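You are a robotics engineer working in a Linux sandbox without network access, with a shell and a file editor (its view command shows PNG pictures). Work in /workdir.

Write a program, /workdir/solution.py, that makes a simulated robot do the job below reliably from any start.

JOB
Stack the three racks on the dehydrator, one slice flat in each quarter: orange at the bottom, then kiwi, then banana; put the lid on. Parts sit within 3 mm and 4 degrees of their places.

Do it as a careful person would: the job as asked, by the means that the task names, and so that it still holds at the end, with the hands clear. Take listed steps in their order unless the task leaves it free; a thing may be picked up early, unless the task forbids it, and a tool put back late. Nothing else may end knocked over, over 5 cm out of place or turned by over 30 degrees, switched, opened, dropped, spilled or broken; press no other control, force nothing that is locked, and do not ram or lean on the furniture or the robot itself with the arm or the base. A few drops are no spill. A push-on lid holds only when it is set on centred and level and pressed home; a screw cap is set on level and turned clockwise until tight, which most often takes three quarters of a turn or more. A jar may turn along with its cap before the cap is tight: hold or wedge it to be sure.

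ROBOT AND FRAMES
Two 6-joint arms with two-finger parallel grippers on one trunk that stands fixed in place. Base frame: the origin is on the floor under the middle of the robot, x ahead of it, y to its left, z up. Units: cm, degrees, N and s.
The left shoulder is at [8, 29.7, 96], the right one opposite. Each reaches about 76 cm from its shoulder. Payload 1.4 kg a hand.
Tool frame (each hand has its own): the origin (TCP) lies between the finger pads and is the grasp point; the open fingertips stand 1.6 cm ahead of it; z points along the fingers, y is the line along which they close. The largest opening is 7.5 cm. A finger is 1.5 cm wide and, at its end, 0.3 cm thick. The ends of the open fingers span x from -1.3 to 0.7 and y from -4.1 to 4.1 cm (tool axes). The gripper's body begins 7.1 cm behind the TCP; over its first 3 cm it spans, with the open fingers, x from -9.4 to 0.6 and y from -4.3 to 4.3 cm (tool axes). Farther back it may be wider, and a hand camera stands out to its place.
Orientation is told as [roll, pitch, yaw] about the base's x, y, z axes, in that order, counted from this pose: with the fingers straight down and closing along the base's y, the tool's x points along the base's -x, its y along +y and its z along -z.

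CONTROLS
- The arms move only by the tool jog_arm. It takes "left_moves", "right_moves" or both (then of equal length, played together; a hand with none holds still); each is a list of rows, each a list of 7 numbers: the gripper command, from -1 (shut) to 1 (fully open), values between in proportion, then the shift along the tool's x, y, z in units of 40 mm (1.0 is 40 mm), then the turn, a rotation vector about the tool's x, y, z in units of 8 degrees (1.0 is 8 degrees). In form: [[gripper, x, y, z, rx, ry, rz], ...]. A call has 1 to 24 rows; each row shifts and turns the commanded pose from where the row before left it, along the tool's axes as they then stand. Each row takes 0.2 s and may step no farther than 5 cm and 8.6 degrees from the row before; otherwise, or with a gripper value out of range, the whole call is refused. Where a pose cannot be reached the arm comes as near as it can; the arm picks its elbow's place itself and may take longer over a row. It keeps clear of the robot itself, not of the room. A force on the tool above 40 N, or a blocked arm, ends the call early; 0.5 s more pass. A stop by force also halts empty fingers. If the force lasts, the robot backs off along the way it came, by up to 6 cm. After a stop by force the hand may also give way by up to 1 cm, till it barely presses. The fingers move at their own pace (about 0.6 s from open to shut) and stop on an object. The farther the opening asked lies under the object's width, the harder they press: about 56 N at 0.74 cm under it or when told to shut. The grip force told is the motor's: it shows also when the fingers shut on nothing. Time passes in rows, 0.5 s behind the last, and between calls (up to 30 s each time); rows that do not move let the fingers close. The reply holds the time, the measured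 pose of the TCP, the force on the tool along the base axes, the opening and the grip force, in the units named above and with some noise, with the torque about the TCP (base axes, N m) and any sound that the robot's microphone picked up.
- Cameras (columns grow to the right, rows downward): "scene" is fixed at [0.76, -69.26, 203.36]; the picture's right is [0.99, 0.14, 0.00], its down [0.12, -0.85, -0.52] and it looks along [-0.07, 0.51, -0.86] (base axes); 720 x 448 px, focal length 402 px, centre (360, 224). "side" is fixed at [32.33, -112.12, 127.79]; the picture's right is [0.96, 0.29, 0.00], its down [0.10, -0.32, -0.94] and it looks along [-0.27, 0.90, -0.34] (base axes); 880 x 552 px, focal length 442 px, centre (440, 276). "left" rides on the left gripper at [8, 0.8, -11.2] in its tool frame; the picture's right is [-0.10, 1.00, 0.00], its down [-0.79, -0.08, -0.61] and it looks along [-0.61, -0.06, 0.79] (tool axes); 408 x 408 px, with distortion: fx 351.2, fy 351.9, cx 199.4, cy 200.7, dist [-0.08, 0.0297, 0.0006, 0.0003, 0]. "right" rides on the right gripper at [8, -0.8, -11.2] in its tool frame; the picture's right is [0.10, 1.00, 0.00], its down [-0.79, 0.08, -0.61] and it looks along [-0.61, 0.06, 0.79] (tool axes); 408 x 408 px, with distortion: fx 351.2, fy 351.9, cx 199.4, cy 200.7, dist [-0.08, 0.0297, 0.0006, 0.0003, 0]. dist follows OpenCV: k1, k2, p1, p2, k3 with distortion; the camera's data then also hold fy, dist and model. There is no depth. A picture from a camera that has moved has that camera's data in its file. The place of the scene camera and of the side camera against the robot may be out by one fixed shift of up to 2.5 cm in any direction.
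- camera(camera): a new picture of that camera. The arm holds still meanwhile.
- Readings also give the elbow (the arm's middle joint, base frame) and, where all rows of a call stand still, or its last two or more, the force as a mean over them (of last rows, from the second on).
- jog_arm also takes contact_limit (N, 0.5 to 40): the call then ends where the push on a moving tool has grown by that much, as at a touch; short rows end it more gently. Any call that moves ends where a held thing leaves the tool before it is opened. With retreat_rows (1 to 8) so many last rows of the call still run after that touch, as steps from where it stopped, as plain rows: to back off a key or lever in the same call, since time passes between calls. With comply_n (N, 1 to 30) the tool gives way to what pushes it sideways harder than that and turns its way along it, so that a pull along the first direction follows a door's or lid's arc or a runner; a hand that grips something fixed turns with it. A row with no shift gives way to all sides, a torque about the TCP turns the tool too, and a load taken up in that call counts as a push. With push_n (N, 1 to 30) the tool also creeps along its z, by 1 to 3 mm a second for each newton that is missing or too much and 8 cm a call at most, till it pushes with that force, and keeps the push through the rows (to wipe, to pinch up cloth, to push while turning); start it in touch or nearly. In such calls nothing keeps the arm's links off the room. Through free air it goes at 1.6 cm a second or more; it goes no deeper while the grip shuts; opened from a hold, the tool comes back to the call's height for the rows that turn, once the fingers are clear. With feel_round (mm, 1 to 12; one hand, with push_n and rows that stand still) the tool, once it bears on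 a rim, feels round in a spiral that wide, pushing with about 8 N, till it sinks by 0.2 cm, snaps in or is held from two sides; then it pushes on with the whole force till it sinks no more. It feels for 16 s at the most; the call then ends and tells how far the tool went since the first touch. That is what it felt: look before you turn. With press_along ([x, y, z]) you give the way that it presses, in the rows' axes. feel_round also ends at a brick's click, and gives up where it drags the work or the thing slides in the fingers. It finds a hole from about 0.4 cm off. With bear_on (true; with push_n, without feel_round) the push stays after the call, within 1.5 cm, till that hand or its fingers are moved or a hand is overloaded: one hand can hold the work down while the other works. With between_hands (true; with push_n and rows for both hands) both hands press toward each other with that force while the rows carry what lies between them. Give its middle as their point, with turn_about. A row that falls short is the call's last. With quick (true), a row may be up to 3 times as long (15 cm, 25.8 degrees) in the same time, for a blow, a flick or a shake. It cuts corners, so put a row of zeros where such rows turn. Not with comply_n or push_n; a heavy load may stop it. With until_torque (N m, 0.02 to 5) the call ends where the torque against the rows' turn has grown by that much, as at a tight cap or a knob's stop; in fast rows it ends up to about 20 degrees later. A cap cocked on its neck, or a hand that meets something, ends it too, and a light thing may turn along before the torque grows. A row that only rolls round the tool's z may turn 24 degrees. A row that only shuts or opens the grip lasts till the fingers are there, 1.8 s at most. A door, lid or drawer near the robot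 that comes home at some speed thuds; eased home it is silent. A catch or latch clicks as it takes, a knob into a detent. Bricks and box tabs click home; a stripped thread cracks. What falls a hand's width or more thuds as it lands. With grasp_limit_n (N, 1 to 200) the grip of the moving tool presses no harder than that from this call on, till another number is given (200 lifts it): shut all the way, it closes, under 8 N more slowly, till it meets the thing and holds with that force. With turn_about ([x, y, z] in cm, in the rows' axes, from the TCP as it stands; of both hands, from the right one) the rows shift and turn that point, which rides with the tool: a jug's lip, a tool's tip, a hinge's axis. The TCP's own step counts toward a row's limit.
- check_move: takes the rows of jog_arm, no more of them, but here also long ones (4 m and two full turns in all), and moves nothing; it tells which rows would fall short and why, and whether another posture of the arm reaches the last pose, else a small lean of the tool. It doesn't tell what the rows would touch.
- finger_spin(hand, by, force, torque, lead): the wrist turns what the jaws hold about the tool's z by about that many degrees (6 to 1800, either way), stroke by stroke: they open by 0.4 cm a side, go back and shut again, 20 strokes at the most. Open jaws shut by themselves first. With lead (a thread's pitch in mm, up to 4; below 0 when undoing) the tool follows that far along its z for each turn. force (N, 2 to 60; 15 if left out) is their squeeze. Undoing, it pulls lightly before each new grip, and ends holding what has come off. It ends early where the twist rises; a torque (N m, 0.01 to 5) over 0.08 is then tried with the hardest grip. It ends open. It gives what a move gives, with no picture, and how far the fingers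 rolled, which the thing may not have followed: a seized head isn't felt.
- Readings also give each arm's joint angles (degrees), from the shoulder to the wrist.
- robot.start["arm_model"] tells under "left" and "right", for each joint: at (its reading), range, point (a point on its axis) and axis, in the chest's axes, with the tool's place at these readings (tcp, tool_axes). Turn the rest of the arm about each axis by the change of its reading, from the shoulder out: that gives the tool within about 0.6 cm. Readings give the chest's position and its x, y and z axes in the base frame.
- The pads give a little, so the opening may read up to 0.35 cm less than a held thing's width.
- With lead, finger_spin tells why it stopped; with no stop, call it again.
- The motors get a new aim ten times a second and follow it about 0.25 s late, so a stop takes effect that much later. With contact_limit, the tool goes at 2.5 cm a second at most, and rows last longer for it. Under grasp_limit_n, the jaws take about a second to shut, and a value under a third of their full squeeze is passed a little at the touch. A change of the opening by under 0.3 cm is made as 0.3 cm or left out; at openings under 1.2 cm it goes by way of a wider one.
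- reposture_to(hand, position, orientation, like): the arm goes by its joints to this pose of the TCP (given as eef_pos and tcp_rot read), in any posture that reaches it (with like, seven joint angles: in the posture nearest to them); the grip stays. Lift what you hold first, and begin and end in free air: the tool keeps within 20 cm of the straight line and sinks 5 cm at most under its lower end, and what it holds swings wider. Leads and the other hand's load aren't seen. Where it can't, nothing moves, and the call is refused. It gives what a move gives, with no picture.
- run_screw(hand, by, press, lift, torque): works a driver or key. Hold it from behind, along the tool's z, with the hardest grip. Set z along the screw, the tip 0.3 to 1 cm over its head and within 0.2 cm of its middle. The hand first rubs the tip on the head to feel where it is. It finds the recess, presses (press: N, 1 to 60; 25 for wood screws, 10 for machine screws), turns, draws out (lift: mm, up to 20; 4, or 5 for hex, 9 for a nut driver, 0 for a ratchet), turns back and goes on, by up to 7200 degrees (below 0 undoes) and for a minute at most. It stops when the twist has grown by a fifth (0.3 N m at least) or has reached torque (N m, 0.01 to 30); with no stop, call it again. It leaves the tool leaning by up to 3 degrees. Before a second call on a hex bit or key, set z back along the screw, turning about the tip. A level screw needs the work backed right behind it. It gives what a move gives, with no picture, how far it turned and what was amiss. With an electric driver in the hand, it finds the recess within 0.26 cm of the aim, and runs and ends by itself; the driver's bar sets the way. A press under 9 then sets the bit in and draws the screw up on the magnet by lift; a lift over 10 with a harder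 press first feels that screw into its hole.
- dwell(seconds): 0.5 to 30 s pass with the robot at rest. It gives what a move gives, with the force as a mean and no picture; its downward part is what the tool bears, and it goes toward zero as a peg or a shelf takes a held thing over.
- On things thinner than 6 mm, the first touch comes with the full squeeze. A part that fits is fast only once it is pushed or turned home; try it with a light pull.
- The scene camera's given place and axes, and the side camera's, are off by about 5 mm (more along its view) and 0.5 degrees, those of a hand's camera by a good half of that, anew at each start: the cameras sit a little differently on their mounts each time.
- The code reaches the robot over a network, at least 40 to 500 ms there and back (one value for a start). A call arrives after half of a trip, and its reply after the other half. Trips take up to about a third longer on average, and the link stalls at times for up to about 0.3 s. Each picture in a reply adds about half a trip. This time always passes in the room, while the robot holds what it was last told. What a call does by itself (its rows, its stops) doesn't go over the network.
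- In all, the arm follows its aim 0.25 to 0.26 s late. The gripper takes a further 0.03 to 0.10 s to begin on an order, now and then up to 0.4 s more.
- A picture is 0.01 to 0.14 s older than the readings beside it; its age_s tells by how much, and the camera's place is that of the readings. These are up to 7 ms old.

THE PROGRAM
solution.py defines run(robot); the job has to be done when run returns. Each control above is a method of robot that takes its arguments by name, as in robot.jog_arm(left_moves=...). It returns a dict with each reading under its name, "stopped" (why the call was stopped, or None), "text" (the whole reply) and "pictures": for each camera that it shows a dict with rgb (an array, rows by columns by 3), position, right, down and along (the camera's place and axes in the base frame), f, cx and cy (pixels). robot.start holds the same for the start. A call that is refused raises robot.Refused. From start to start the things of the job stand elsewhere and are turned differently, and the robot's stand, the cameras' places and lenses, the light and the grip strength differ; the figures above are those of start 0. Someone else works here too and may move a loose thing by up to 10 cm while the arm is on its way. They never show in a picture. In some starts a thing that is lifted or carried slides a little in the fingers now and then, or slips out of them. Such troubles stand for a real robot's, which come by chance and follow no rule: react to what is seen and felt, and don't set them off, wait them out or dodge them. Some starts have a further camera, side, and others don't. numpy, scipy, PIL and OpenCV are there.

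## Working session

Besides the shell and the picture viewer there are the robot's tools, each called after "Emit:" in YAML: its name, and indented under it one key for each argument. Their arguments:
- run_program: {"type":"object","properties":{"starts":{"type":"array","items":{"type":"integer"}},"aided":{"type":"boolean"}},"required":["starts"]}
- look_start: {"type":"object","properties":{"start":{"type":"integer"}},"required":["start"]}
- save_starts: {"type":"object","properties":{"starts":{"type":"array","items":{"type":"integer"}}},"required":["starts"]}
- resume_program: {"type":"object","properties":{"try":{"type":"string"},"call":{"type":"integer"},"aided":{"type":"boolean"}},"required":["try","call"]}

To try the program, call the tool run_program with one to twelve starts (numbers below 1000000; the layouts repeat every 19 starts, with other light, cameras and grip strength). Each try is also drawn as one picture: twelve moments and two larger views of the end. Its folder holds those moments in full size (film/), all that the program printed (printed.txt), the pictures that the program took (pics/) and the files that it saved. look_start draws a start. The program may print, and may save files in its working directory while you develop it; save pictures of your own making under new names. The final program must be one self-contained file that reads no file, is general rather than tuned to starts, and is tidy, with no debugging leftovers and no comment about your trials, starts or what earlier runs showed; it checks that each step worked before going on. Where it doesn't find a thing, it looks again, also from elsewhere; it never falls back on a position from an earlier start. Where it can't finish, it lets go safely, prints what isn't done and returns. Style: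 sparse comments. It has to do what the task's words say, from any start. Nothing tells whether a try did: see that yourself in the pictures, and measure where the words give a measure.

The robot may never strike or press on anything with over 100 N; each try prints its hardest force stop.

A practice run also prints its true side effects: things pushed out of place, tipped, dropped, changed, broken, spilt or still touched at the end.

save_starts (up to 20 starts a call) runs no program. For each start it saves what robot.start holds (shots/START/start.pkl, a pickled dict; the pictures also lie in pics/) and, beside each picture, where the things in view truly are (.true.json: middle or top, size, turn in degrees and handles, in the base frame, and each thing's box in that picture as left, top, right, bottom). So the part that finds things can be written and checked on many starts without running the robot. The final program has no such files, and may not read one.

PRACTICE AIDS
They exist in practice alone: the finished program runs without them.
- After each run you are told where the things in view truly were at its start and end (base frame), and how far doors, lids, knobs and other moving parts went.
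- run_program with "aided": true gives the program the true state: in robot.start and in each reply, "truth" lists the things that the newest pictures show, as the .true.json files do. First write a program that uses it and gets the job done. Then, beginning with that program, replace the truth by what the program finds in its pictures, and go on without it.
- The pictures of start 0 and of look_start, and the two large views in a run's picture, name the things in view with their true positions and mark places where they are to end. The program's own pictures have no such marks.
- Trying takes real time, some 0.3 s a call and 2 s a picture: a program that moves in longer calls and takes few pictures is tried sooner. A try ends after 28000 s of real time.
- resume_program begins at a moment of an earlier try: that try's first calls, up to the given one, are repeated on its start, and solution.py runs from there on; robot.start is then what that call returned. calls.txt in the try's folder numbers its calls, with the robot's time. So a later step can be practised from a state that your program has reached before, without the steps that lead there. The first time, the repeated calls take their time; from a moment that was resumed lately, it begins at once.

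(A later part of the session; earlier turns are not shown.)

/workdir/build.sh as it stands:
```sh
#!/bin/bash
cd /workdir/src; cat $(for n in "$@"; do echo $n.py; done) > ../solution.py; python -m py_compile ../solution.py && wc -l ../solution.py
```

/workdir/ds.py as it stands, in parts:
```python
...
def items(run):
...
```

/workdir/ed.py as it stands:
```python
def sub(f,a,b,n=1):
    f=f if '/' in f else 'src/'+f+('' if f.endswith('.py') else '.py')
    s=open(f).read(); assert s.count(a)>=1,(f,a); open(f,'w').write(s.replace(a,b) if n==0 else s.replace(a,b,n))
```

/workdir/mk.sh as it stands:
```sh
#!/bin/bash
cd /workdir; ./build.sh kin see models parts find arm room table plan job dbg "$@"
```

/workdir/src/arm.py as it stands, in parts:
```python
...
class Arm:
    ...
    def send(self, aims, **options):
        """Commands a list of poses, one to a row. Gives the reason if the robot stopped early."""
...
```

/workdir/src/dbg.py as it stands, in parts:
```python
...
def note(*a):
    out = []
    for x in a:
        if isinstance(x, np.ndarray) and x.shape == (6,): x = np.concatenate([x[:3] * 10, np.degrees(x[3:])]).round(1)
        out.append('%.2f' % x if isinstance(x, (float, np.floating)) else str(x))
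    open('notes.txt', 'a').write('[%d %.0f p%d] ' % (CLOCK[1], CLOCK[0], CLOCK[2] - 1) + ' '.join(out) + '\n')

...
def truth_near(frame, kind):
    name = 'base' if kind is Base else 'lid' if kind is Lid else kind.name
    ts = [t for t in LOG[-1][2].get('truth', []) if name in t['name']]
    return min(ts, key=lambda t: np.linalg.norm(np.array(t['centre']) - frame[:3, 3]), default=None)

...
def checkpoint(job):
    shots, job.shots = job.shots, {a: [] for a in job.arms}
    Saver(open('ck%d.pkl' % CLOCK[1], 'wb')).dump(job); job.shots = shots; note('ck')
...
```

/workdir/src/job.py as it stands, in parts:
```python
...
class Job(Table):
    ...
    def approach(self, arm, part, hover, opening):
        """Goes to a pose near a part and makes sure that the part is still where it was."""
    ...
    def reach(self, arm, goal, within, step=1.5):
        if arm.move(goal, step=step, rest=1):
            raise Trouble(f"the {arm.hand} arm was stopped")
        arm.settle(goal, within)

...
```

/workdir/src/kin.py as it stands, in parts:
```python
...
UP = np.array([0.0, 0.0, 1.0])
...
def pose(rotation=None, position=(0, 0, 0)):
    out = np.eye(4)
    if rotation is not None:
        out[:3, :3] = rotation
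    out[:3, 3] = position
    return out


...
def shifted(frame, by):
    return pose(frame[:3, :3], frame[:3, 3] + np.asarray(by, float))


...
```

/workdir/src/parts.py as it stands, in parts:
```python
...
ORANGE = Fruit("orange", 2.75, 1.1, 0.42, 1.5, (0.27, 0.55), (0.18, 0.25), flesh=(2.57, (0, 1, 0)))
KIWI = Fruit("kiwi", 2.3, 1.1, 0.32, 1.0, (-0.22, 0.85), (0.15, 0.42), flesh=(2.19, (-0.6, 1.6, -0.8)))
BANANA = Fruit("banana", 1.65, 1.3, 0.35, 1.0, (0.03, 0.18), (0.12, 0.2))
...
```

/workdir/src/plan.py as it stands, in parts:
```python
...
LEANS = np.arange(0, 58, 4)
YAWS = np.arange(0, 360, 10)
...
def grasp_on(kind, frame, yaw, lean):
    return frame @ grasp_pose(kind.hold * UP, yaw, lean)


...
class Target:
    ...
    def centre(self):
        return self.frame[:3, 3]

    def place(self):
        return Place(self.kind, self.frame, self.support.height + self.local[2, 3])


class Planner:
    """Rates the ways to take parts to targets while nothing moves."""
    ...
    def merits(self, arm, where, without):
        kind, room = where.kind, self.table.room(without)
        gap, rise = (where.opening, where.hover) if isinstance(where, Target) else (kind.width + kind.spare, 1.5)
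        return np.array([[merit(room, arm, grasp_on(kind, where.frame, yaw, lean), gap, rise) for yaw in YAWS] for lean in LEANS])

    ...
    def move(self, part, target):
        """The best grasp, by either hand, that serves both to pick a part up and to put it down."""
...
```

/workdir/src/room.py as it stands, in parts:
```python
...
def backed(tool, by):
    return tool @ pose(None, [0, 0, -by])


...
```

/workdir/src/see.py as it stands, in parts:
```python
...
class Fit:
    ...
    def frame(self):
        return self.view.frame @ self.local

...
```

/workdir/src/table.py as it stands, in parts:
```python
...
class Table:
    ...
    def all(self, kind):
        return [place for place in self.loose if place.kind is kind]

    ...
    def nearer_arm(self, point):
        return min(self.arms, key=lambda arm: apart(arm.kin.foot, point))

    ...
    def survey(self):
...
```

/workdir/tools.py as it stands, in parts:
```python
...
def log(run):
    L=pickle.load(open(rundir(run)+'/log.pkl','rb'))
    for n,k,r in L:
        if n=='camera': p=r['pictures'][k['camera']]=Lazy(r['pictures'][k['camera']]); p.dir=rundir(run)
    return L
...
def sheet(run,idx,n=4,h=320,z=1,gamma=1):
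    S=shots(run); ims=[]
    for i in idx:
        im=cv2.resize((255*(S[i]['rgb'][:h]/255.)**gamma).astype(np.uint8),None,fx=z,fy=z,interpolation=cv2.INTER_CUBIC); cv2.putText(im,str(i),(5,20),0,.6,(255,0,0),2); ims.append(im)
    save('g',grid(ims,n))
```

```bash
cd /workdir; grep "GRIP b" runs/020_*/notes.txt | sed 's/runs.020_start//; s/.notes.*GRIP b//' | sort -k3,4 | cut -c1-300; grep "base right\|TROUBLE\|GAVE\|Error" runs/020_*/notes.txt | cut -c10-120
```

```text
16 r 3.45 2.95 3.50>3.12/0.7 up77.3 3.42>3.04/1.2 3.46>2.96/11.0!>2.93/0.0 3.42>2.85/0.8 3.46>2.85/0.3 3.46>2.89/1.0>2.85/0.3 3.46>2.89/0.1 3.50>2.89/0.7 3.50>2.89/0.0 3.50>2.89/0.1 3.50>2.89/0.0 3.50>2.89/0.0 3.50>2.81/1.7 3.50>2.89/0.0
2 l 3.45 2.95 3.43>3.05/1.7 up77.4 3.43>3.14/0.9 3.46>3.00/1.6 3.43>3.05/1.3 3.43>3.14/0.9 3.46>3.17/0.3 3.46>3.00/1.4! 3.41>3.05/1.4 3.43>3.07/1.2 3.46>3.07/1.0 3.48>3.19/1.0 3.48>2.83/2.7!>2.86/3.0 3.46>3.17/0.4 3.46>3.00/0.8!>3.02/1.3
8 l 3.45 2.95 3.48>2.81/2.9!>2.85/2.9 up77.4 3.44>2.81/2.7! 3.40>3.03/1.9 3.44>3.03/1.2! 3.44>3.00/2.1 3.48>2.85/2.7! 3.44>3.00/1.7! 3.51>3.11/1.2 3.40>3.03/1.4 3.44>2.81/3.5! 3.40>3.03/1.0 3.44>2.81/2.7! 3.40>3.03/0.7 3.40>2.74/4.4!>2.96/1.3
9 l 3.45 2.95 3.48>3.09/0.9 up77.4 3.41>3.03/0.9!>2.95/0.1 3.45>2.77/1.0 3.47>2.89/0.4 3.48>2.89/0.2 3.48>2.89/0.2 3.48>2.89/0.3 3.48>2.79/0.3 3.41>3.00/0.1 3.41>3.00/0.0 3.41>3.00/0.0 3.41>2.81/0.0 3.41>2.82/0.1 3.42>3.02/0.1
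16 l 3.60 0 3.61>3.00/0.7>3.04/1.0 up77.1 3.65>3.04/0.6 3.65>3.08/1.0 3.57>3.00/0.5 3.57>3.00/1.3 3.61>3.04/0.6 3.65>3.04/1.0>3.08/0.9 3.57>2.96/0.7 3.57>3.00/0.8 3.61>2.81/2.1 3.65>3.08/1.4 3.57>2.96/1.6 3.57>3.00/1.6 3.61>3.04/1.0
2 l 3.60 0 3.60>3.02/1.6 up77.2 3.62>3.05/1.5 3.65>3.07/1.5 3.58>3.00/1.2 3.60>3.02/1.6 3.62>3.05/1.7 3.55>2.90/1.3>2.93/1.8 3.65>2.86/2.5 3.55>2.98/1.7 3.58>3.00/1.8>3.02/0.7 3.62>3.05/1.1 3.65>2.98/1.9 3.58>3.00/1.6 3.60>3.02/1.7
4 l 3.60 0 3.60>3.02/1.9 up77.2 3.62>3.04/1.1 3.54>2.90/1.9 3.60>3.02/1.4 3.62>3.07/1.1 3.57>2.99/1.4 3.60>2.87/2.6 3.57>2.90/3.0 3.60>2.87/3.6 3.57>2.99/1.5 3.60>2.70/14.5>2.58/6.0 3.60>2.93/1.4 3.62>3.04/0.6 3.65>3.07/0.7
8 l 3.60 0 3.59>3.03/1.1 up77.3 3.63>3.07/1.2 3.55>2.92/2.3 3.63>3.03/1.4 3.63>2.89/2.5 3.59>3.03/1.3 3.63>3.07/1.2 3.55>2.92/2.0 3.63>3.03/1.0 3.63>3.07/1.3 3.55>2.92/2.1 3.63>2.89/3.0 3.55>2.74/3.6 3.63>3.07/1.2
9 l 3.60 0 3.60>3.03/1.5 up77.2 3.63>3.06/0.8 3.55>2.90/1.7 3.60>3.03/1.3 3.63>2.89/2.5 3.58>3.02/1.5 3.61>3.04/1.2 3.64>3.07/1.0 3.58>2.91/2.1 3.61>3.04/1.6 3.64>3.06/1.1 3.56>3.00/1.7 3.60>3.03/1.1 3.63>2.89/1.6
16 l 3.65 2.85 3.65>3.08/1.1 up77.3 3.69>3.08/0.5 3.69>3.12/0.8 3.69>3.12/1.0>2.96/1.2 3.69>3.08/0.7 3.69>3.00/1.3 3.61>3.04/1.2 3.65>3.04/1.3>3.08/0.7 3.65>3.08/1.1 3.69>3.08/0.4 3.69>3.12/1.2 3.61>3.04/0.9 3.65>3.04/0.7 3.65>2.89/1.5
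2 l 3.65 2.85 3.65>2.88/2.5 up77.3 3.70>3.12/1.3 3.60>3.05/1.3 3.65>3.07/1.7 3.65>3.00/1.4 3.70>3.12/1.3 3.60>2.86/2.1>2.88/2.6 3.67>3.00/1.4 3.60>3.02/1.5 3.62>2.83/3.0! 3.65>3.07/1.4 3.65>3.07/1.0 3.67>3.10/1.3 3.70>3.12/0.6
4 l 3.65 2.85 3.68>3.10/1.3 up77.4 3.68>3.10/0.8 3.60>3.04/1.7 3.65>3.07/1.3 3.65>2.90/2.5 3.60>3.02/1.3>3.04/1.9 3.65>3.07/1.5 3.65>3.07/0.9 3.68>3.10/1.3 3.71>3.13/0.5 3.62>2.87/2.7 3.68>3.02/1.6 3.60>3.04/1.3 3.65>3.07/1.3
8 l 3.65 2.85 3.66>3.11/1.4 up77.2 3.70>3.11/1.1 3.63>3.03/1.2 3.63>3.07/1.8 3.66>3.07/1.3 3.66>3.11/0.7 3.63>3.03/1.2 3.63>3.07/1.0 3.66>3.11/0.8 3.70>3.11/1.3 3.63>3.03/1.7 3.63>2.89/2.4 3.70>3.11/0.9 3.63>2.89/2.3
9 l 3.65 2.85 3.67>3.09/1.3 up77.3 3.69>3.02/1.5 3.61>3.04/1.2 3.64>2.90/2.2 3.71>3.02/1.1 3.61>3.06/0.9 3.65>3.07/1.1 3.67>3.02/1.5 3.61>3.03/1.1 3.63>3.06/1.0 3.67>3.00/1.6 3.71>3.11/0.4 3.61>3.04/1.3 3.64>2.89/1.8
16 l 3.65 3.00 3.65>2.89/1.9 up77.3 3.69>3.08/0.1 3.69>2.96/1.3! 3.69>3.00/9.9>3.04/0.7! 3.65>3.04/0.1 3.65>2.93/0.1 3.65>3.04/0.0 3.65>2.96/0.0 3.65>3.04/0.1 3.65>2.96/0.0 3.65>3.04/0.1 3.65>3.04/0.0 3.65>3.04/0.1 3.65>3.04/0.1
2 l 3.65 3.00 3.62>3.05/0.7 up77.3 3.65>3.07/0.9 3.65>3.07/1.4 3.67>3.10/1.3 3.70>3.12/1.0 3.62>3.24/1.5 3.62>2.95/1.7! 3.65>3.00/1.2! 3.70>3.12/0.8 3.60>3.02/1.4 3.62>2.95/1.6 3.65>3.07/1.3 3.70>3.10/0.8 3.60>3.05/1.5
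4 l 3.65 3.00 3.65>3.07/1.5 up77.2 3.68>3.10/0.9 3.71>3.13/0.9 3.62>3.04/1.6 3.65>3.07/1.2 3.68>3.10/0.9 3.68>3.10/1.3 3.60>3.04/1.8 3.65>3.07/1.4 3.65>3.07/1.3 3.68>3.10/0.6 3.71>3.13/1.0 3.62>3.04/1.7 3.65>3.07/1.5
8 l 3.65 3.00 3.66>3.07/0.9 up77.3 3.66>3.11/0.5 3.63>3.03/1.2 3.63>3.07/1.1 3.66>3.07/0.3 3.66>3.00/1.2! 3.63>3.03/1.4 3.63>3.07/1.1 3.66>3.11/0.5 3.70>3.11/0.7 3.63>3.03/1.2 3.66>2.89/2.4! 3.70>3.03/1.2 3.63>3.07/0.8
9 l 3.65 3.00 3.68>3.09/0.7 up77.3 3.71>3.12/0.9 3.61>2.87/2.2! 3.67>3.09/1.2 3.71>3.11/0.8 3.61>2.96/6.7>2.87/3.0! 3.67>3.09/1.3 3.69>3.11/0.5 3.61>3.03/1.1 3.63>3.06/0.9 3.67>3.08/0.6 3.68>3.09/0.6 3.71>3.11/0.8 3.61>2.87/1.8!
start13/notes.txt:[34 60 p14] base right
start13/notes.txt:[36 62 p15] base right
start13/notes.txt:[38 65 p16] base right
start13/notes.txt:[40 67 p17] base right
start13/notes.txt:[42 69 p18] base right
start13/notes.txt:[44 71 p19] base right
start13/notes.txt:[44 71 p19] GAVE UP the right camera cannot measure the dehydrator
start16/notes.txt:[33 58 p14] base right 0.99 230 [12.9  8.7 19.2  0.2 -3.3 -0.7]
start16/notes.txt:[35 60 p15] base right 0.97 219 [ 2.   1.1 -0.9 -0.2  0.   0.2]
start16/notes.txt:[37 64 p16] base right 1.00 234 [ 0.2  0.4  2.8 -0.1 -0.1 -0.1]
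start16/notes.txt:[40 71 p17] base right 1.00 228 [-0.9 -3.6  2.2 -0.3  0.  -0.4]
start2/notes.txt:[35 62 p14] base right 1.00 231 [12.   2.5 22.4  4.1 -2.  -0.4]
start2/notes.txt:[37 64 p15] base right 1.00 230 [-0.5  2.1  0.2  0.1 -0.1  0.2]
start2/notes.txt:[39 66 p16] base right 1.00 236 [ 0.1 -1.5  2.1  0.3  0.  -0.3]
start2/notes.txt:[41 68 p17] base right 1.00 233 [-0.6  2.3 -0.2  0.  -0.   0.2]
start4/notes.txt:[38 67 p16] base right 1.00 221 [-4.7 -4.1  3.8 -0.6  0.3 -1.9]
start4/notes.txt:[40 72 p17] base right 1.00 212 [0.4 1.3 0.1 0.2 0.8 0. ]
start4/notes.txt:[42 78 p18] base right 1.00 232 [ 0.7  2.1  2.1 -0.1 -0.1  0.2]
start4/notes.txt:[44 80 p19] base right 1.00 215 [ 0.3 -0.3 -0.   0.1 -0.  -0.1]
start8/notes.txt:[34 66 p14] base right 1.00 233 [ 12.3 -11.6  -1.3   0.9   0.7   0.8]
start8/notes.txt:[36 68 p15] base right 0.95 224 [ 2.3  2.9 -1.2  0.4  0.1  0.3]
start8/notes.txt:[38 71 p16] base right 1.00 231 [-1.3 -1.   1.2 -0.2  0.2 -0.2]
start8/notes.txt:[40 74 p17] base right 0.98 232 [ 0.1 -0.6  1.2 -0.  -0.1 -0.1]
start9/notes.txt:[34 68 p14] base right 0.99 232 [-5.9  2.6 12.4  1.9  0.5  1.7]
start9/notes.txt:[36 70 p15] base right 0.99 226 [-0.2  0.6  0.7  0.2 -0.  -0. ]
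start9/notes.txt:[38 73 p16] base right 1.00 220 [-1.3  0.2  0.6 -0.   0.2 -0.1]
start9/notes.txt:[40 75 p17] base right 1.00 231 [-1.1  0.6 -0.6 -0.1  0.   0.1]
```

```bash
cd /workdir && python -c "
from tools import *
import collections,re
c=collections.Counter()
for s in (16,9):
  for n,k,r in log((20,s)):
    if r.get('stopped'): c[r['stopped']]+=1
for k,v in list(c.items())[:8]: print(v,k)
sheet((20,13),range(14,20),n=3,h=340)"
```

```text
4 stopped in row 2 (left hand): the held thing left the tool; the commanded pose is now the measured one
2 stopped in row 1 (left hand): the held thing left the tool; the commanded pose is now the measured one
1 stopped in row 2 (right hand): the held thing left the tool; the commanded pose is now the measured one
```

View /workdir/v/g.png

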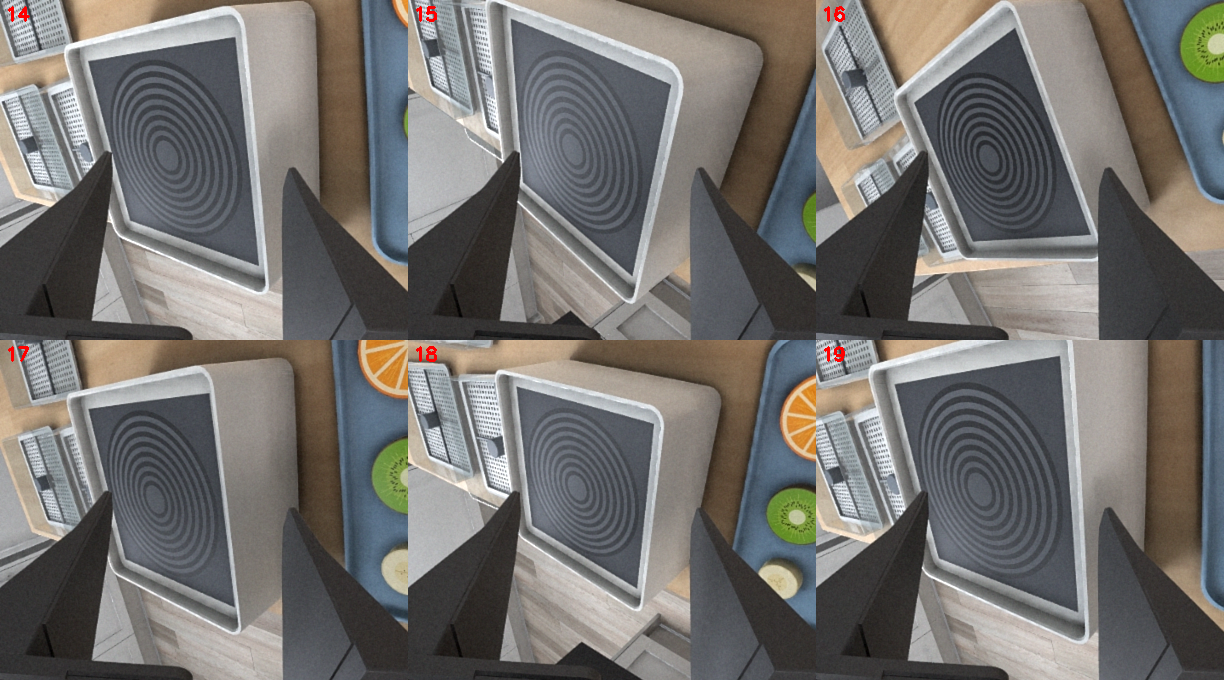

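```bash
cd /workdir && cat > src/exp13.py <<'E'

def EXP(job):
    arm = job.left
    def g(o, f=None, n=2):
        arm.opening = o
        s = arm.send([arm.aim] * n, **({'grasp_limit_n': f} if f else {}))
        return '%.2f' % arm.gap
    for f in (200, 1):
        for seq in ((3.65, 3.45, 3.15), (3.65, 3.4, 3.1), (3.65, 3.35, 3.05), (3.65, 3.55, 3.5, 3.48, 3.46, 3.25, 3.2, 3.18, 3.16), (3.65, 3.1), (3.65, 3.17)):
            out = []
            for n in range(7):
                g(4.4, 200); out.append('>'.join([g(seq[0])] + [g(o, f) for o in seq[1:]]))
            note(f, seq, '\n   ', *out)
E
./mk.sh exp13
```

```text
2005 ../solution.py
```

Emit:
run_program:
  starts: [9]
  aided: true

```text
start 9: the program ran to its end; ended at 554 s after 394 calls; force stops 0; side effects: none; picture: runs/021_start9/film.png
truly, at the start (base frame, cm): dehydrator base middle [40.5, 39.8, 78.2], turned -90.0 degrees; drying rack middle [43.2, 60.3, 76.0], turned -98.0 degrees; orange slice middle [46.3, 20.5, 75.0], turned 79.0 degrees; orange slice middle [44.9, 13.2, 75.0], turned 129.0 degrees; orange slice middle [43.6, 5.9, 75.0], turned 179.0 degrees; orange slice middle [42.2, -1.3, 75.0], turned -131.0 degrees; drying rack middle [64.8, 63.0, 76.0], turned -98.0 degrees; kiwi slice middle [39.4, 21.8, 75.0], turned 79.0 degrees; kiwi slice middle [38.1, 14.5, 75.0], turned 129.0 degrees; kiwi slice middle [36.7, 7.2, 75.0], turned 179.0 degrees; kiwi slice middle [35.3, -0.1, 75.0], turned -131.0 degrees; drying rack middle [45.1, 81.2, 76.0], turned -99.0 degrees; banana slice middle [33.5, 22.9, 75.1], turned 79.0 degrees; banana slice middle [32.2, 15.6, 75.1], turned 129.0 degrees; banana slice middle [30.8, 8.3, 75.1], turned 179.0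 degrees; banana slice middle [29.4, 1.0, 75.1], turned -131.0 degrees
truly, at the end (base frame, cm): dehydrator base middle [40.5, 39.8, 78.2], turned -90.0 degrees; drying rack middle [43.2, 60.3, 76.0], turned -98.0 degrees; orange slice middle [46.3, 20.5, 75.0], turned 79.0 degrees; orange slice middle [44.9, 13.2, 75.0], turned 129.0 degrees; orange slice middle [43.6, 5.9, 75.0], turned 179.0 degrees; orange slice middle [42.2, -1.3, 75.0], turned -131.0 degrees; drying rack middle [64.8, 63.0, 76.0], turned -98.0 degrees; kiwi slice middle [39.4, 21.8, 75.0], turned 79.0 degrees; kiwi slice middle [38.1, 14.5, 75.0], turned 129.0 degrees; kiwi slice middle [36.7, 7.2, 75.0], turned 179.0 degrees; kiwi slice middle [35.3, -0.1, 75.0], turned -131.0 degrees; drying rack middle [45.1, 81.2, 76.0], turned -99.0 degrees; banana slice middle [33.5, 22.9, 75.1], turned 79.0 degrees; banana slice middle [32.2, 15.6, 75.1], turned 129.0 degrees; banana slice middle [30.8, 8.3, 75.1], turned 179.0 degrees; dehydrator lid middle [65.5, 7.8, 75.9], turned 176.0 degrees
```

```bash
cd /workdir && cat runs/021_start9/notes.txt
```

```text
[0 0 p-1] mount left 0.46 [ 0.1   0.09 -0.16]
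[0 0 p-1] mount right 0.79 [-0.22  0.04  0.14]
[28 38 p-1] 200 (3.65, 3.45, 3.15) 
    3.71>3.41>3.09 3.71>3.41>3.09 3.71>3.41>3.09 3.71>3.41>3.09 3.71>3.41>3.09 3.71>3.41>3.09 3.71>3.41>3.09
[56 76 p-1] 200 (3.65, 3.4, 3.1) 
    3.71>3.41>3.09 3.71>3.41>3.09 3.71>3.41>3.09 3.71>3.41>3.09 3.71>3.41>3.09 3.71>3.41>3.09 3.71>3.41>3.09
[84 114 p-1] 200 (3.65, 3.35, 3.05) 
    3.71>3.41>3.09 3.71>3.41>3.09 3.71>3.41>3.09 3.71>3.41>3.09 3.71>3.41>3.09 3.71>3.41>3.09 3.71>3.41>3.09
[154 206 p-1] 200 (3.65, 3.55, 3.5, 3.48, 3.46, 3.25, 3.2, 3.18, 3.16) 
    3.71>3.71>3.41>3.41>3.41>3.41>3.09>3.09>3.09 3.71>3.71>3.41>3.41>3.41>3.41>3.09>3.09>3.09 3.71>3.71>3.41>3.41>3.41>3.41>3.09>3.09>3.09 3.71>3.71>3.41>3.41>3.41>3.41>3.09>3.09>3.09 3.71>3.71>3.41>3.41>3.41>3.41>3.09>3.09>3.09 3.71>3.71>3.41>3.41>3.41>3.41>3.09>3.09>3.09 3.71>3.71>3.41>3.41>3.41>3.41>3.09>3.09>3.09
[175 236 p-1] 200 (3.65, 3.1) 
    3.71>3.09 3.71>3.09 3.71>3.09 3.71>3.09 3.71>3.09 3.71>3.09 3.71>3.09
[196 266 p-1] 200 (3.65, 3.17) 
    3.71>3.20 3.71>3.20 3.71>3.20 3.71>3.20 3.71>3.20 3.71>3.20 3.71>3.20
[224 304 p-1] 1 (3.65, 3.45, 3.15) 
    3.71>3.41>3.00 3.71>3.41>3.09 3.71>3.30>3.20 3.71>3.41>3.09 3.71>3.41>3.00 3.71>3.41>3.00 3.71>3.41>3.09
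[252 344 p-1] 1 (3.65, 3.4, 3.1) 
    3.71>3.30>2.90 3.68>3.38>2.98 3.68>3.28>2.89 3.68>3.28>2.89 3.61>3.20>3.17 3.67>3.37>2.96 3.67>3.37>2.96
[280 384 p-1] 1 (3.65, 3.35, 3.05) 
    3.67>3.28>2.85 3.65>3.35>2.95 3.65>3.35>2.95 3.65>3.25>2.83 3.68>3.38>3.08 3.68>3.38>2.98 3.68>3.38>2.98
[350 487 p-1] 1 (3.65, 3.55, 3.5, 3.48, 3.46, 3.25, 3.2, 3.18, 3.16) 
    3.68>3.58>3.28>3.28>3.31>3.28>3.28>3.28>3.17 3.67>3.58>3.58>3.58>3.25>3.25>3.25>3.25>3.15 3.65>3.35>3.35>3.35>3.35>3.25>3.25>3.25>3.15 3.65>3.35>3.35>3.35>3.35>3.25>3.25>3.25>3.15 3.65>3.55>3.55>3.55>3.25>3.24>3.24>3.24>3.15 3.64>3.33>3.33>3.33>3.33>3.22>3.22>3.22>3.22 3.63>3.33>3.33>3.33>3.33>3.22>3.22>3.22>3.22
[371 517 p-1] 1 (3.65, 3.1) 
    3.63>3.03 3.63>2.92 3.63>2.92 3.63>3.03 3.63>3.03 3.63>3.03 3.63>2.92
[392 548 p-1] 1 (3.65, 3.17) 
    3.63>3.03 3.63>3.22 3.63>3.03 3.63>3.03 3.63>3.03 3.63>3.03 3.63>3.03
[392 548 p-1] DONE
```

```bash
cd /workdir && python - <<'E'
from ed import sub
sub('table','''            if (fit and abs(fit.frame[2, 3] - place.centre[2]) < 2.5
''','''            if (fit and abs(fit.frame[2, 3] - place.centre[2]) < (7 if place.kind is Base else 2.5)
''')
E
cat > src/exp12.py <<'E'

def EXP(job):
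    job.survey(); checkpoint(job)
    rng = np.random.default_rng(1)
    def g(o, n=1):
        arm.opening = o
        s = arm.send([arm.aim] * n)
        return '%.2f/%.1f%s' % (arm.gap, arm.reply[arm.hand + '_grasp_force'], '!' if s else '')
    for fruit, depths in ((BANANA, (0.25, 0.3, 0.35)), (KIWI, (0.25, 0.35)), (ORANGE, (0.25, 0.35))):
      for depth, part in zip(depths, sorted(job.all(fruit), key=lambda p: -p.centre[1])):
        arm = job.nearer_arm(part.centre + [0, 6, 0])
        m = Planner(job).merits(arm, part, part) - abs(LEANS - 12)[:, None] / 30
        i, j = np.unravel_index(m.argmax(), m.shape); yaw, lean = YAWS[j], LEANS[i]
        try: job.approach(arm, part, backed(grasp_on(fruit, part.frame, yaw, lean), 6), fruit.width + 1.1)
        except Trouble as t: note('TROUBLE', t); continue
        goal = grasp_on(fruit, part.likely, yaw, lean)
        job.reach(arm, backed(goal, 1.8), 0.2); job.reach(arm, goal, 0.12, step=0.6)
        out = []; land = fruit.width - depth
        for n in range(10 if fruit is BANANA else 5):
            g(land + 0.75); a = g(land + 0.3); b = g(land + 0.09, 2); c = g(land + 0.09); out.append(a[:4] + '>' + b + ('>' + c if c[:4] != b[:4] else c[4:]))
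            if n == 0:
                s = arm.move(shifted(goal, 8 * UP), shifted(goal, 2 * UP), step=3.3, rest=1)
                out.append('up%s%s' % ('!' if s else '', truth_near(part.frame, fruit)['centre'][2]))
                arm.move(shifted(goal, 0.1 * UP), step=0.8, rest=1)
            g(fruit.width + 0.6)
            arm.opening = fruit.width + 1.1; arm.move(goal @ pose(None, [0, rng.uniform(-.25, .25), 0]), rest=1)
        note('GRIP', fruit.name[0], depth, arm.hand[0], lean, *out)
        arm.move(backed(goal, 4))
E
./mk.sh exp12
```

```text
2020 ../solution.py
```

Emit:
run_program:
  starts: [13,2,16,9]
  aided: true

```text
start 13: the program ran to its end; ended at 508 s after 409 calls; force stops 0; side effects: dry banana3 broken; picture: runs/022_start13/film.png
truly, at the start (base frame, cm): dehydrator base middle [40.8, 37.3, 78.2], turned -99.0 degrees; drying rack middle [41.0, 58.1, 76.0], turned -92.0 degrees; orange slice middle [46.7, 19.7, 75.0], turned 85.0 degrees; orange slice middle [46.1, 12.3, 75.0], turned 135.0 degrees; orange slice middle [45.4, 4.9, 75.0], turned -175.0 degrees; orange slice middle [46.2, -3.6, 75.0], turned -155.0 degrees; drying rack middle [63.2, 63.6, 76.0], turned -99.0 degrees; kiwi slice middle [39.7, 20.3, 75.0], turned 85.0 degrees; kiwi slice middle [39.1, 12.9, 75.0], turned 135.0 degrees; kiwi slice middle [38.5, 5.6, 75.0], turned -175.0 degrees; kiwi slice middle [37.8, -1.8, 75.0], turned -125.0 degrees; drying rack middle [43.6, 78.7, 76.0], turned -94.0 degrees; banana slice middle [33.8, 20.8, 75.1], turned 85.0 degrees; banana slice middle [33.1, 13.4, 75.1], turned 135.0 degrees; banana slice middle [32.5, 6.1, 75.1], turned -175.0 degrees; banana slice middle [31.9, -1.3, 75.1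], turned -125.0 degrees
truly, at the end (base frame, cm): dehydrator base middle [40.8, 37.3, 78.2], turned -99.0 degrees; drying rack middle [41.0, 58.1, 76.0], turned -92.0 degrees; orange slice middle [46.6, 19.6, 75.0], turned 87.0 degrees; orange slice middle [46.1, 12.2, 75.0], turned 135.0 degrees; orange slice middle [45.4, 4.9, 75.0], turned -175.0 degrees; orange slice middle [46.2, -3.6, 75.0], turned -155.0 degrees; drying rack middle [63.2, 63.6, 76.0], turned -99.0 degrees; kiwi slice middle [39.8, 20.3, 75.0], turned 87.0 degrees; kiwi slice middle [39.0, 12.9, 75.0], turned 136.0 degrees; kiwi slice middle [38.5, 5.6, 75.0], turned -175.0 degrees; kiwi slice middle [37.8, -1.8, 75.0], turned -125.0 degrees; drying rack middle [43.6, 78.7, 76.0], turned -94.0 degrees; banana slice middle [33.7, 21.0, 75.1], turned 82.0 degrees; banana slice middle [33.0, 13.4, 75.1], turned 135.0 degrees; banana slice middle [32.6, 6.1, 75.1], turned -175.0 degrees; banana slice middle [31.9, -1.3, 75.1], turned -125.0 degrees

start 2: the program ran to its end; ended at 507 s after 414 calls; force stops 0; side effects: none; picture: runs/022_start2/film.png
truly, at the start (base frame, cm): dehydrator base middle [38.4, 40.6, 78.2], turned -48.0 degrees; drying rack middle [21.3, 57.2, 76.0], turned -62.0 degrees; orange slice middle [50.5, 27.2, 75.0], turned 122.0 degrees; orange slice middle [54.4, 20.9, 75.0], turned 172.0 degrees; orange slice middle [58.3, 14.6, 75.0], turned -138.0 degrees; orange slice middle [62.1, 8.3, 75.0], turned -88.0 degrees; drying rack middle [40.4, 68.1, 76.0], turned 39.0 degrees; kiwi slice middle [44.6, 23.5, 75.0], turned 122.0 degrees; kiwi slice middle [48.4, 17.2, 75.0], turned 172.0 degrees; kiwi slice middle [52.3, 10.9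, 75.0], turned -138.0 degrees; kiwi slice middle [56.2, 4.6, 75.0], turned -88.0 degrees; drying rack middle [10.2, 79.5, 76.0], turned 106.0 degrees; banana slice middle [39.4, 20.4, 75.1], turned 122.0 degrees; banana slice middle [43.3, 14.1, 75.1], turned 172.0 degrees; banana slice middle [47.2, 7.8, 75.1], turned -138.0 degrees; banana slice middle [51.1, 1.5, 75.1], turned -88.0 degrees
truly, at the end (base frame, cm): dehydrator base middle [38.4, 40.6, 78.2], turned -48.0 degrees; drying rack middle [21.3, 57.2, 76.0], turned -62.0 degrees; orange slice middle [50.5, 27.2, 75.0], turned 122.0 degrees; orange slice middle [54.6, 21.0, 75.0], turned 172.0 degrees; orange slice middle [58.3, 14.6, 75.0], turned -138.0 degrees; orange slice middle [62.1, 8.3, 75.0], turned -88.0 degrees; drying rack middle [40.4, 68.1, 76.0], turned 39.0 degrees; kiwi slice middle [44.6, 23.3, 75.0], turned 121.0 degrees; kiwi slice middle [48.6, 17.1, 75.0], turned 171.0 degrees; kiwi slice middle [52.3, 10.9, 75.0], turned -138.0 degrees; kiwi slice middle [56.2, 4.6, 75.0], turned -88.0 degrees; drying rack middle [10.2, 79.5, 76.0], turned 106.0 degrees; banana slice middle [39.5, 20.5, 75.1], turned 124.0 degrees; banana slice middle [43.3, 14.0, 75.1], turned 171.0 degrees; banana slice middle [47.4, 7.7, 75.1], turned -139.0 degrees; banana slice middle [51.1, 1.5, 75.1], turned -88.0 degrees

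start 16: the program ran to its end; ended at 526 s after 387 calls; force stops 0; side effects: dry banana3 broken; picture: runs/022_start16/film.png
truly, at the start (base frame, cm): dehydrator base middle [49.5, 29.9, 78.2], turned 88.0 degrees; drying rack middle [47.9, 50.4, 76.0], turned -90.0 degrees; orange slice middle [56.0, 14.1, 75.0], turned 92.0 degrees; orange slice middle [56.2, 6.8, 75.0], turned 142.0 degrees; orange slice middle [56.4, -0.6, 75.0], turned -168.0 degrees; orange slice middle [56.7, -8.0, 75.0], turned -118.0 degrees; drying rack middle [69.6, 56.5, 76.0], turned -86.0 degrees; kiwi slice middle [49.0, 13.9, 75.0], turned 92.0 degrees; kiwi slice middle [49.2, 6.5, 75.0], turned 142.0 degrees; kiwi slice middle [49.4, -0.9, 75.0], turned -168.0 degrees; kiwi slice middle [49.7, -8.3, 75.0], turned -118.0 degrees; drying rack middle [48.3, 75.8, 76.0], turned -87.0 degrees; banana slice middle [40.9, 12.5, 75.1], turned -148.0 degrees; banana slice middle [43.2, 6.3, 75.1], turned 142.0 degrees; banana slice middle [43.4, -1.1, 75.1], turned -168.0 degrees; banana slice middle [43.4, -6.2, 75.1], turned 176.0 degrees
truly, at the end (base frame, cm): dehydrator base middle [49.5, 29.9, 78.2], turned 88.0 degrees; drying rack middle [47.9, 50.4, 76.0], turned -90.0 degrees; orange slice middle [55.9, 14.1, 75.0], turned 92.0 degrees; orange slice middle [56.2, 6.7, 75.0], turned 142.0 degrees; orange slice middle [56.4, -0.7, 75.0], turned -168.0 degrees; orange slice middle [56.7, -8.1, 75.0], turned -118.0 degrees; drying rack middle [69.6, 56.5, 76.0], turned -86.0 degrees; kiwi slice middle [48.9, 13.6, 75.0], turned 94.0 degrees; kiwi slice middle [49.2, 6.6, 75.0], turned 140.0 degrees; kiwi slice middle [49.4, -0.9, 75.0],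 turned -168.0 degrees; kiwi slice middle [49.7, -8.3, 75.0], turned -118.0 degrees; drying rack middle [48.3, 75.8, 76.0], turned -87.0 degrees; banana slice middle [40.8, 12.5, 75.1], turned -146.0 degrees; banana slice middle [43.1, 6.1, 75.1], turned 141.0 degrees; banana slice middle [43.7, -1.2, 75.1], turned -163.0 degrees; banana slice middle [43.4, -6.2, 75.1], turned 176.0 degrees

start 9: the program ran to its end; ended at 608 s after 411 calls; force stops 0; side effects: dry banana3 broken; picture: runs/022_start9/film.png
truly, at the start (base frame, cm): dehydrator base middle [40.5, 39.8, 78.2], turned -90.0 degrees; drying rack middle [43.2, 60.3, 76.0], turned -98.0 degrees; orange slice middle [46.3, 20.5, 75.0], turned 79.0 degrees; orange slice middle [44.9, 13.2, 75.0], turned 129.0 degrees; orange slice middle [43.6, 5.9, 75.0], turned 179.0 degrees; orange slice middle [42.2, -1.3, 75.0], turned -131.0 degrees; drying rack middle [64.8, 63.0, 76.0], turned -98.0 degrees; kiwi slice middle [39.4, 21.8, 75.0], turned 79.0 degrees; kiwi slice middle [38.1, 14.5, 75.0], turned 129.0 degrees; kiwi slice middle [36.7, 7.2, 75.0], turned 179.0 degrees; kiwi slice middle [35.3, -0.1, 75.0], turned -131.0 degrees; drying rack middle [45.1, 81.2, 76.0], turned -99.0 degrees; banana slice middle [33.5, 22.9, 75.1], turned 79.0 degrees; banana slice middle [32.2, 15.6, 75.1], turned 129.0 degrees; banana slice middle [30.8, 8.3, 75.1], turned 179.0 degrees; banana slice middle [29.4, 1.0, 75.1], turned -131.0 degrees
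truly, at the end (base frame, cm): dehydrator base middle [40.5, 39.8, 78.2], turned -90.0 degrees; drying rack middle [43.2, 60.3, 76.0], turned -98.0 degrees; orange slice middle [46.2, 20.3, 75.0], turned 80.0 degrees; orange slice middle [44.9, 13.2, 75.0], turned 129.0 degrees; orange slice middle [43.6, 5.9, 75.0], turned 179.0 degrees; orange slice middle [42.2, -1.3, 75.0], turned -131.0 degrees; drying rack middle [64.8, 63.0, 76.0], turned -98.0 degrees; kiwi slice middle [39.4, 21.8, 75.0], turned 79.0 degrees; kiwi slice middle [38.4, 14.2, 75.0], turned 139.0 degrees; kiwi slice middle [36.7, 7.2, 75.0], turned 179.0 degrees; kiwi slice middle [35.3, -0.1, 75.0], turned -131.0 degrees; drying rack middle [45.1, 81.2, 76.0], turned -99.0 degrees; banana slice middle [33.5, 23.1, 75.1], turned 79.0 degrees; banana slice middle [32.1, 15.5, 75.1], turned 130.0 degrees; banana slice middle [30.8, 8.5, 75.1], turned 178.0 degrees; dehydrator lid middle [65.5, 7.8, 75.9], turned 176.0 degrees
```

```bash
cd /workdir; grep "GRIP" runs/022_*/notes.txt | sed 's/runs.022_start//; s/.notes.*GRIP//' | sort -k2,3 | cut -c1-250; grep "base right\|TROUBLE\|GAVE\|Error" runs/022_start13/notes.txt | cut -c1-120
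```

```text
13 b 0.25 l 12 3.39>3.10/0.8>3.12/0.8 up77.3 3.33>3.33/0.0/0.0 3.33>3.33/0.0/0.1 3.33>3.33/0.1/0.0 3.33>3.33/0.1/0.0 3.33>3.33/0.1/0.0 3.33>3.33/0.0/0.0 3.33>3.33/0.0/0.0 3.33>3.33/0.1/0.1 3.33>3.33/0.1/0.0
16 b 0.25 l 12 3.38>3.12/0.8!/0.6 up77.3 3.31>3.31/0.0/0.1 3.31>3.31/0.0/0.0 3.31>3.31/0.1/0.1 3.31>3.31/0.1/0.1 3.31>3.31/0.1/0.1 3.31>3.31/0.1/0.0 3.31>3.31/0.0/0.0 3.31>3.31/0.1/0.2 3.31>3.31/0.0/0.1
2 b 0.25 l 12 3.41>3.12/0.9!/1.3 up77.2 3.31>3.31/0.1/0.0 3.31>3.31/0.1/0.0 3.31>3.31/0.0/0.1 3.31>3.31/0.0/0.0 3.31>3.31/0.1/0.1 3.31>3.31/0.0/0.0 3.31>3.31/0.1/0.0 3.31>3.31/0.1/0.0 3.31>3.31/0.1/0.1
9 b 0.25 l 12 3.41>3.12/0.9/1.0 up77.2 3.31>3.31/0.1/0.1 3.31>3.31/0.1/0.1 3.31>3.31/0.0/0.1 3.31>3.31/0.0/0.1 3.31>3.31/0.0/0.1 3.31>3.31/0.1/0.1 3.31>3.31/0.2/0.0 3.31>3.31/0.0/0.1 3.31>3.31/0.1/0.0
13 b 0.30 l 12 3.33>3.04/1.1/1.2 up77.2 3.34>3.06/0.8!/1.6 3.26>3.01/1.5/1.7 3.30>3.02/1.1/1.4 3.33>3.06/0.6/1.3 3.26>2.99/1.7/1.2 3.30>3.02/1.5/1.9 3.33>3.06/1.3/1.3 3.34>3.07/0.8!/1.3 3.26>3.01/1.8/2.0
16 b 0.30 l 12 3.31>3.04/0.1/1.3 up77.4 3.34>3.04/0.9/1.0 3.34>3.08/0.3!/0.4 3.27>3.27/0.0/0.0 3.27>3.27/0.0/0.1 3.27>3.27/0.1/0.0 3.27>3.27/0.0/0.1 3.27>3.27/0.2/0.1 3.27>3.27/0.0/0.0 3.27>3.27/0.1/0.1
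2 b 0.30 l 12 3.31>3.02/1.6/1.4 up77.2 3.34>3.05/1.3/1.4 3.24>3.24/0.0/0.0 3.24>3.24/0.0/0.2 3.24>3.24/0.0/0.1 3.24>3.24/0.0/0.1 3.26>3.26/0.1/0.0 3.26>3.26/0.0/0.1 3.26>3.26/0.0/0.0 3.26>3.26/0.0/0.1
9 b 0.30 l 12 3.31>2.98/2.2/1.3 up77.2 3.29>2.92/1.6/1.3 3.33>3.06/0.6!/0.7 3.26>2.99/1.8/2.0 3.29>2.92/2.4/2.7 3.33>3.06/0.6!/1.9 3.26>2.99/1.4/1.4 3.29>2.92/2.3/1.7 3.33>2.99/1.9!/2.4 3.29>2.92/2.7/2.1
13 b 0.35 l 12 3.22>2.94/2.0/2.8 up77.2 3.26>3.01/0.2/0.1 3.22>3.22/0.1/0.0 3.22>3.22/0.1/0.0 3.22>3.22/0.0/0.1 3.22>3.22/0.1/0.1 3.22>3.22/0.1/0.0 3.22>3.22/0.0/0.1 3.22>3.22/0.0/0.0 3.22>3.22/0.0/0.0
16 b 0.35 l 12 3.27>3.04/0.1/0.1 up75.1 3.23>2.93/0.2/0.3 3.23>2.96/0.3/0.1 3.27>2.96/0.0/0.1 3.27>2.96/0.1/0.0 3.27>2.96/0.0/0.2 3.27>2.96/0.0/0.0 3.27>2.96/0.1/0.0 3.27>2.96/0.0/0.1 3.27>2.96/0.0/0.0
2 b 0.35 l 12 3.26>2.90/2.0/2.6 up77.1 3.22>2.95/2.2/1.6 3.26>2.90/2.1/2.3 3.22>2.95/2.9/2.4 3.24>2.90/2.8/2.4 3.22>2.95/2.5/2.3 3.24>2.90/2.8/3.3 3.31>2.98/2.0!/2.0 3.26>2.90/2.7/2.6 3.22>2.95/2.0/2.1
9 b 0.35 l 12 3.24>2.96/2.3/1.5 up77.1 3.28>3.00/1.0!/1.5 3.21>2.94/1.7>2.95/1.6 3.25>2.90/2.2/2.1 3.21>2.94/1.3!/2.1 3.26>3.00/0.1/0.0 3.20>3.20/0.0/0.0 3.20>3.20/0.1/0.1 3.20>3.20/0.0/0.0 3.20>3.20/0.1/0.0
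13 k 0.25 l 12 4.61>4.61/0.0/0.0 up75.0 4.61>4.61/0.0/0.0 4.61>4.61/0.1/0.1 4.61>4.61/0.0/0.1 4.61>4.61/0.1/0.1
16 k 0.25 l 12 4.64>4.37/1.3/0.1 up77.0 4.67>4.37/0.2/0.3 4.67>4.37/0.8/1.0 4.67>4.41/0.5/0.4 4.71>4.41/0.4/0.3
2 k 0.25 l 12 4.66>4.37/0.9/1.0 up77.3 4.68>4.37/0.7/0.2 4.68>4.39/0.7!/0.3 4.70>4.42/0.9!/1.1 4.61>4.61/0.1/0.1
9 k 0.25 l 12 4.60>4.60/0.0/0.0 up75.0 4.60>4.60/0.0/0.1 4.60>4.60/0.1/0.1 4.60>4.60/0.0/0.1 4.60>4.60/0.2/0.1
13 k 0.35 l 12 4.51>4.26/1.0/1.6 up77.0 4.56>4.29/1.1/0.8 4.58>4.30/1.5!/1.3 4.61>4.32/0.7!/0.9 4.53>4.26/1.3/1.0
16 k 0.35 l 12 4.52>4.22/1.0/1.2 up77.6 4.52>4.26/1.2/0.4 4.56>4.26/0.9/0.3 4.56>4.29/1.3/0.5 4.60>4.29/0.8/0.8
2 k 0.35 l 12 4.51>4.22/1.2/1.4 up77.1 4.54>4.25/1.0/0.9 4.56>4.27/0.4/1.1 4.56>4.27/1.2/0.7 4.58>4.30/0.2/1.0
9 k 0.35 l 12 4.60>4.25/1.0!/0.9 up77.0 4.55>4.19/1.8/2.0 4.59>4.36/11.3/0.1 4.58>4.28/0.8/0.9 4.58>4.29/0.2/0.5
13 o 0.25 l 12 5.57>5.30/1.6/1.8 up77.1 5.60>5.33/1.4/1.5 5.54>5.28/2.5/2.9 5.58>5.31/1.8/1.0 5.50>5.50/0.0/0.0
2 o 0.25 l 12 5.59>5.33/2.1!/2.8 up77.2 5.54>5.30/3.7/3.1 5.50>5.50/0.0/0.0 5.50>5.50/0.0/0.1 5.50>5.50/0.1/0.0
9 o 0.25 l 12 5.59>5.33/2.1!>5.34/2.2 up77.1 5.54>5.29/2.4>5.30/2.3 5.60>5.34/2.4!/2.1 5.54>5.29/3.2/3.4 5.59>5.33/2.2!/2.6
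13 o 0.35 l 12 5.42>5.22/4.8!/4.9 up77.1 5.42>5.22/4.6!/4.4 5.42>5.22/5.4!/4.2 5.42>5.22/4.9!/4.7 5.42>5.22/4.6/4.2
16 o 0.35 l 28 5.51>5.24/3.0!/3.2 up77.1 5.43>5.21/3.0/3.2 5.43>5.21/3.7/3.8 5.51>5.24/3.1!/2.7 5.43>5.21/3.2/3.0
2 o 0.35 l 12 5.50>5.28/4.3/4.4 up77.2 5.47>5.18/7.1/6.9 5.50>5.21/6.6/6.7 5.42>5.23/5.7/6.3 5.45>5.23/5.4/5.6
9 o 0.35 l 12 5.43>5.20/3.6/3.6 up77.2 5.40>5.40/0.1/0.1 5.40>5.40/0.1/0.1 5.40>5.40/0.1/0.0 5.40>5.40/0.0/0.1
[34 60 p14] base right 1.00 232 [15.3  6.8 26.2 -1.1 -4.1  1.3]
[36 62 p15] base right 1.00 234 [ 0.3  0.4 -0.6 -0.5 -0.1  0.1]
[38 64 p16] base right 1.00 230 [ 0.1 -1.1  2.  -0.1 -0.1 -0.3]
[40 67 p17] base right 1.00 236 [-0.3 -0.4  1.6 -0.1 -0.1 -0.1]
```

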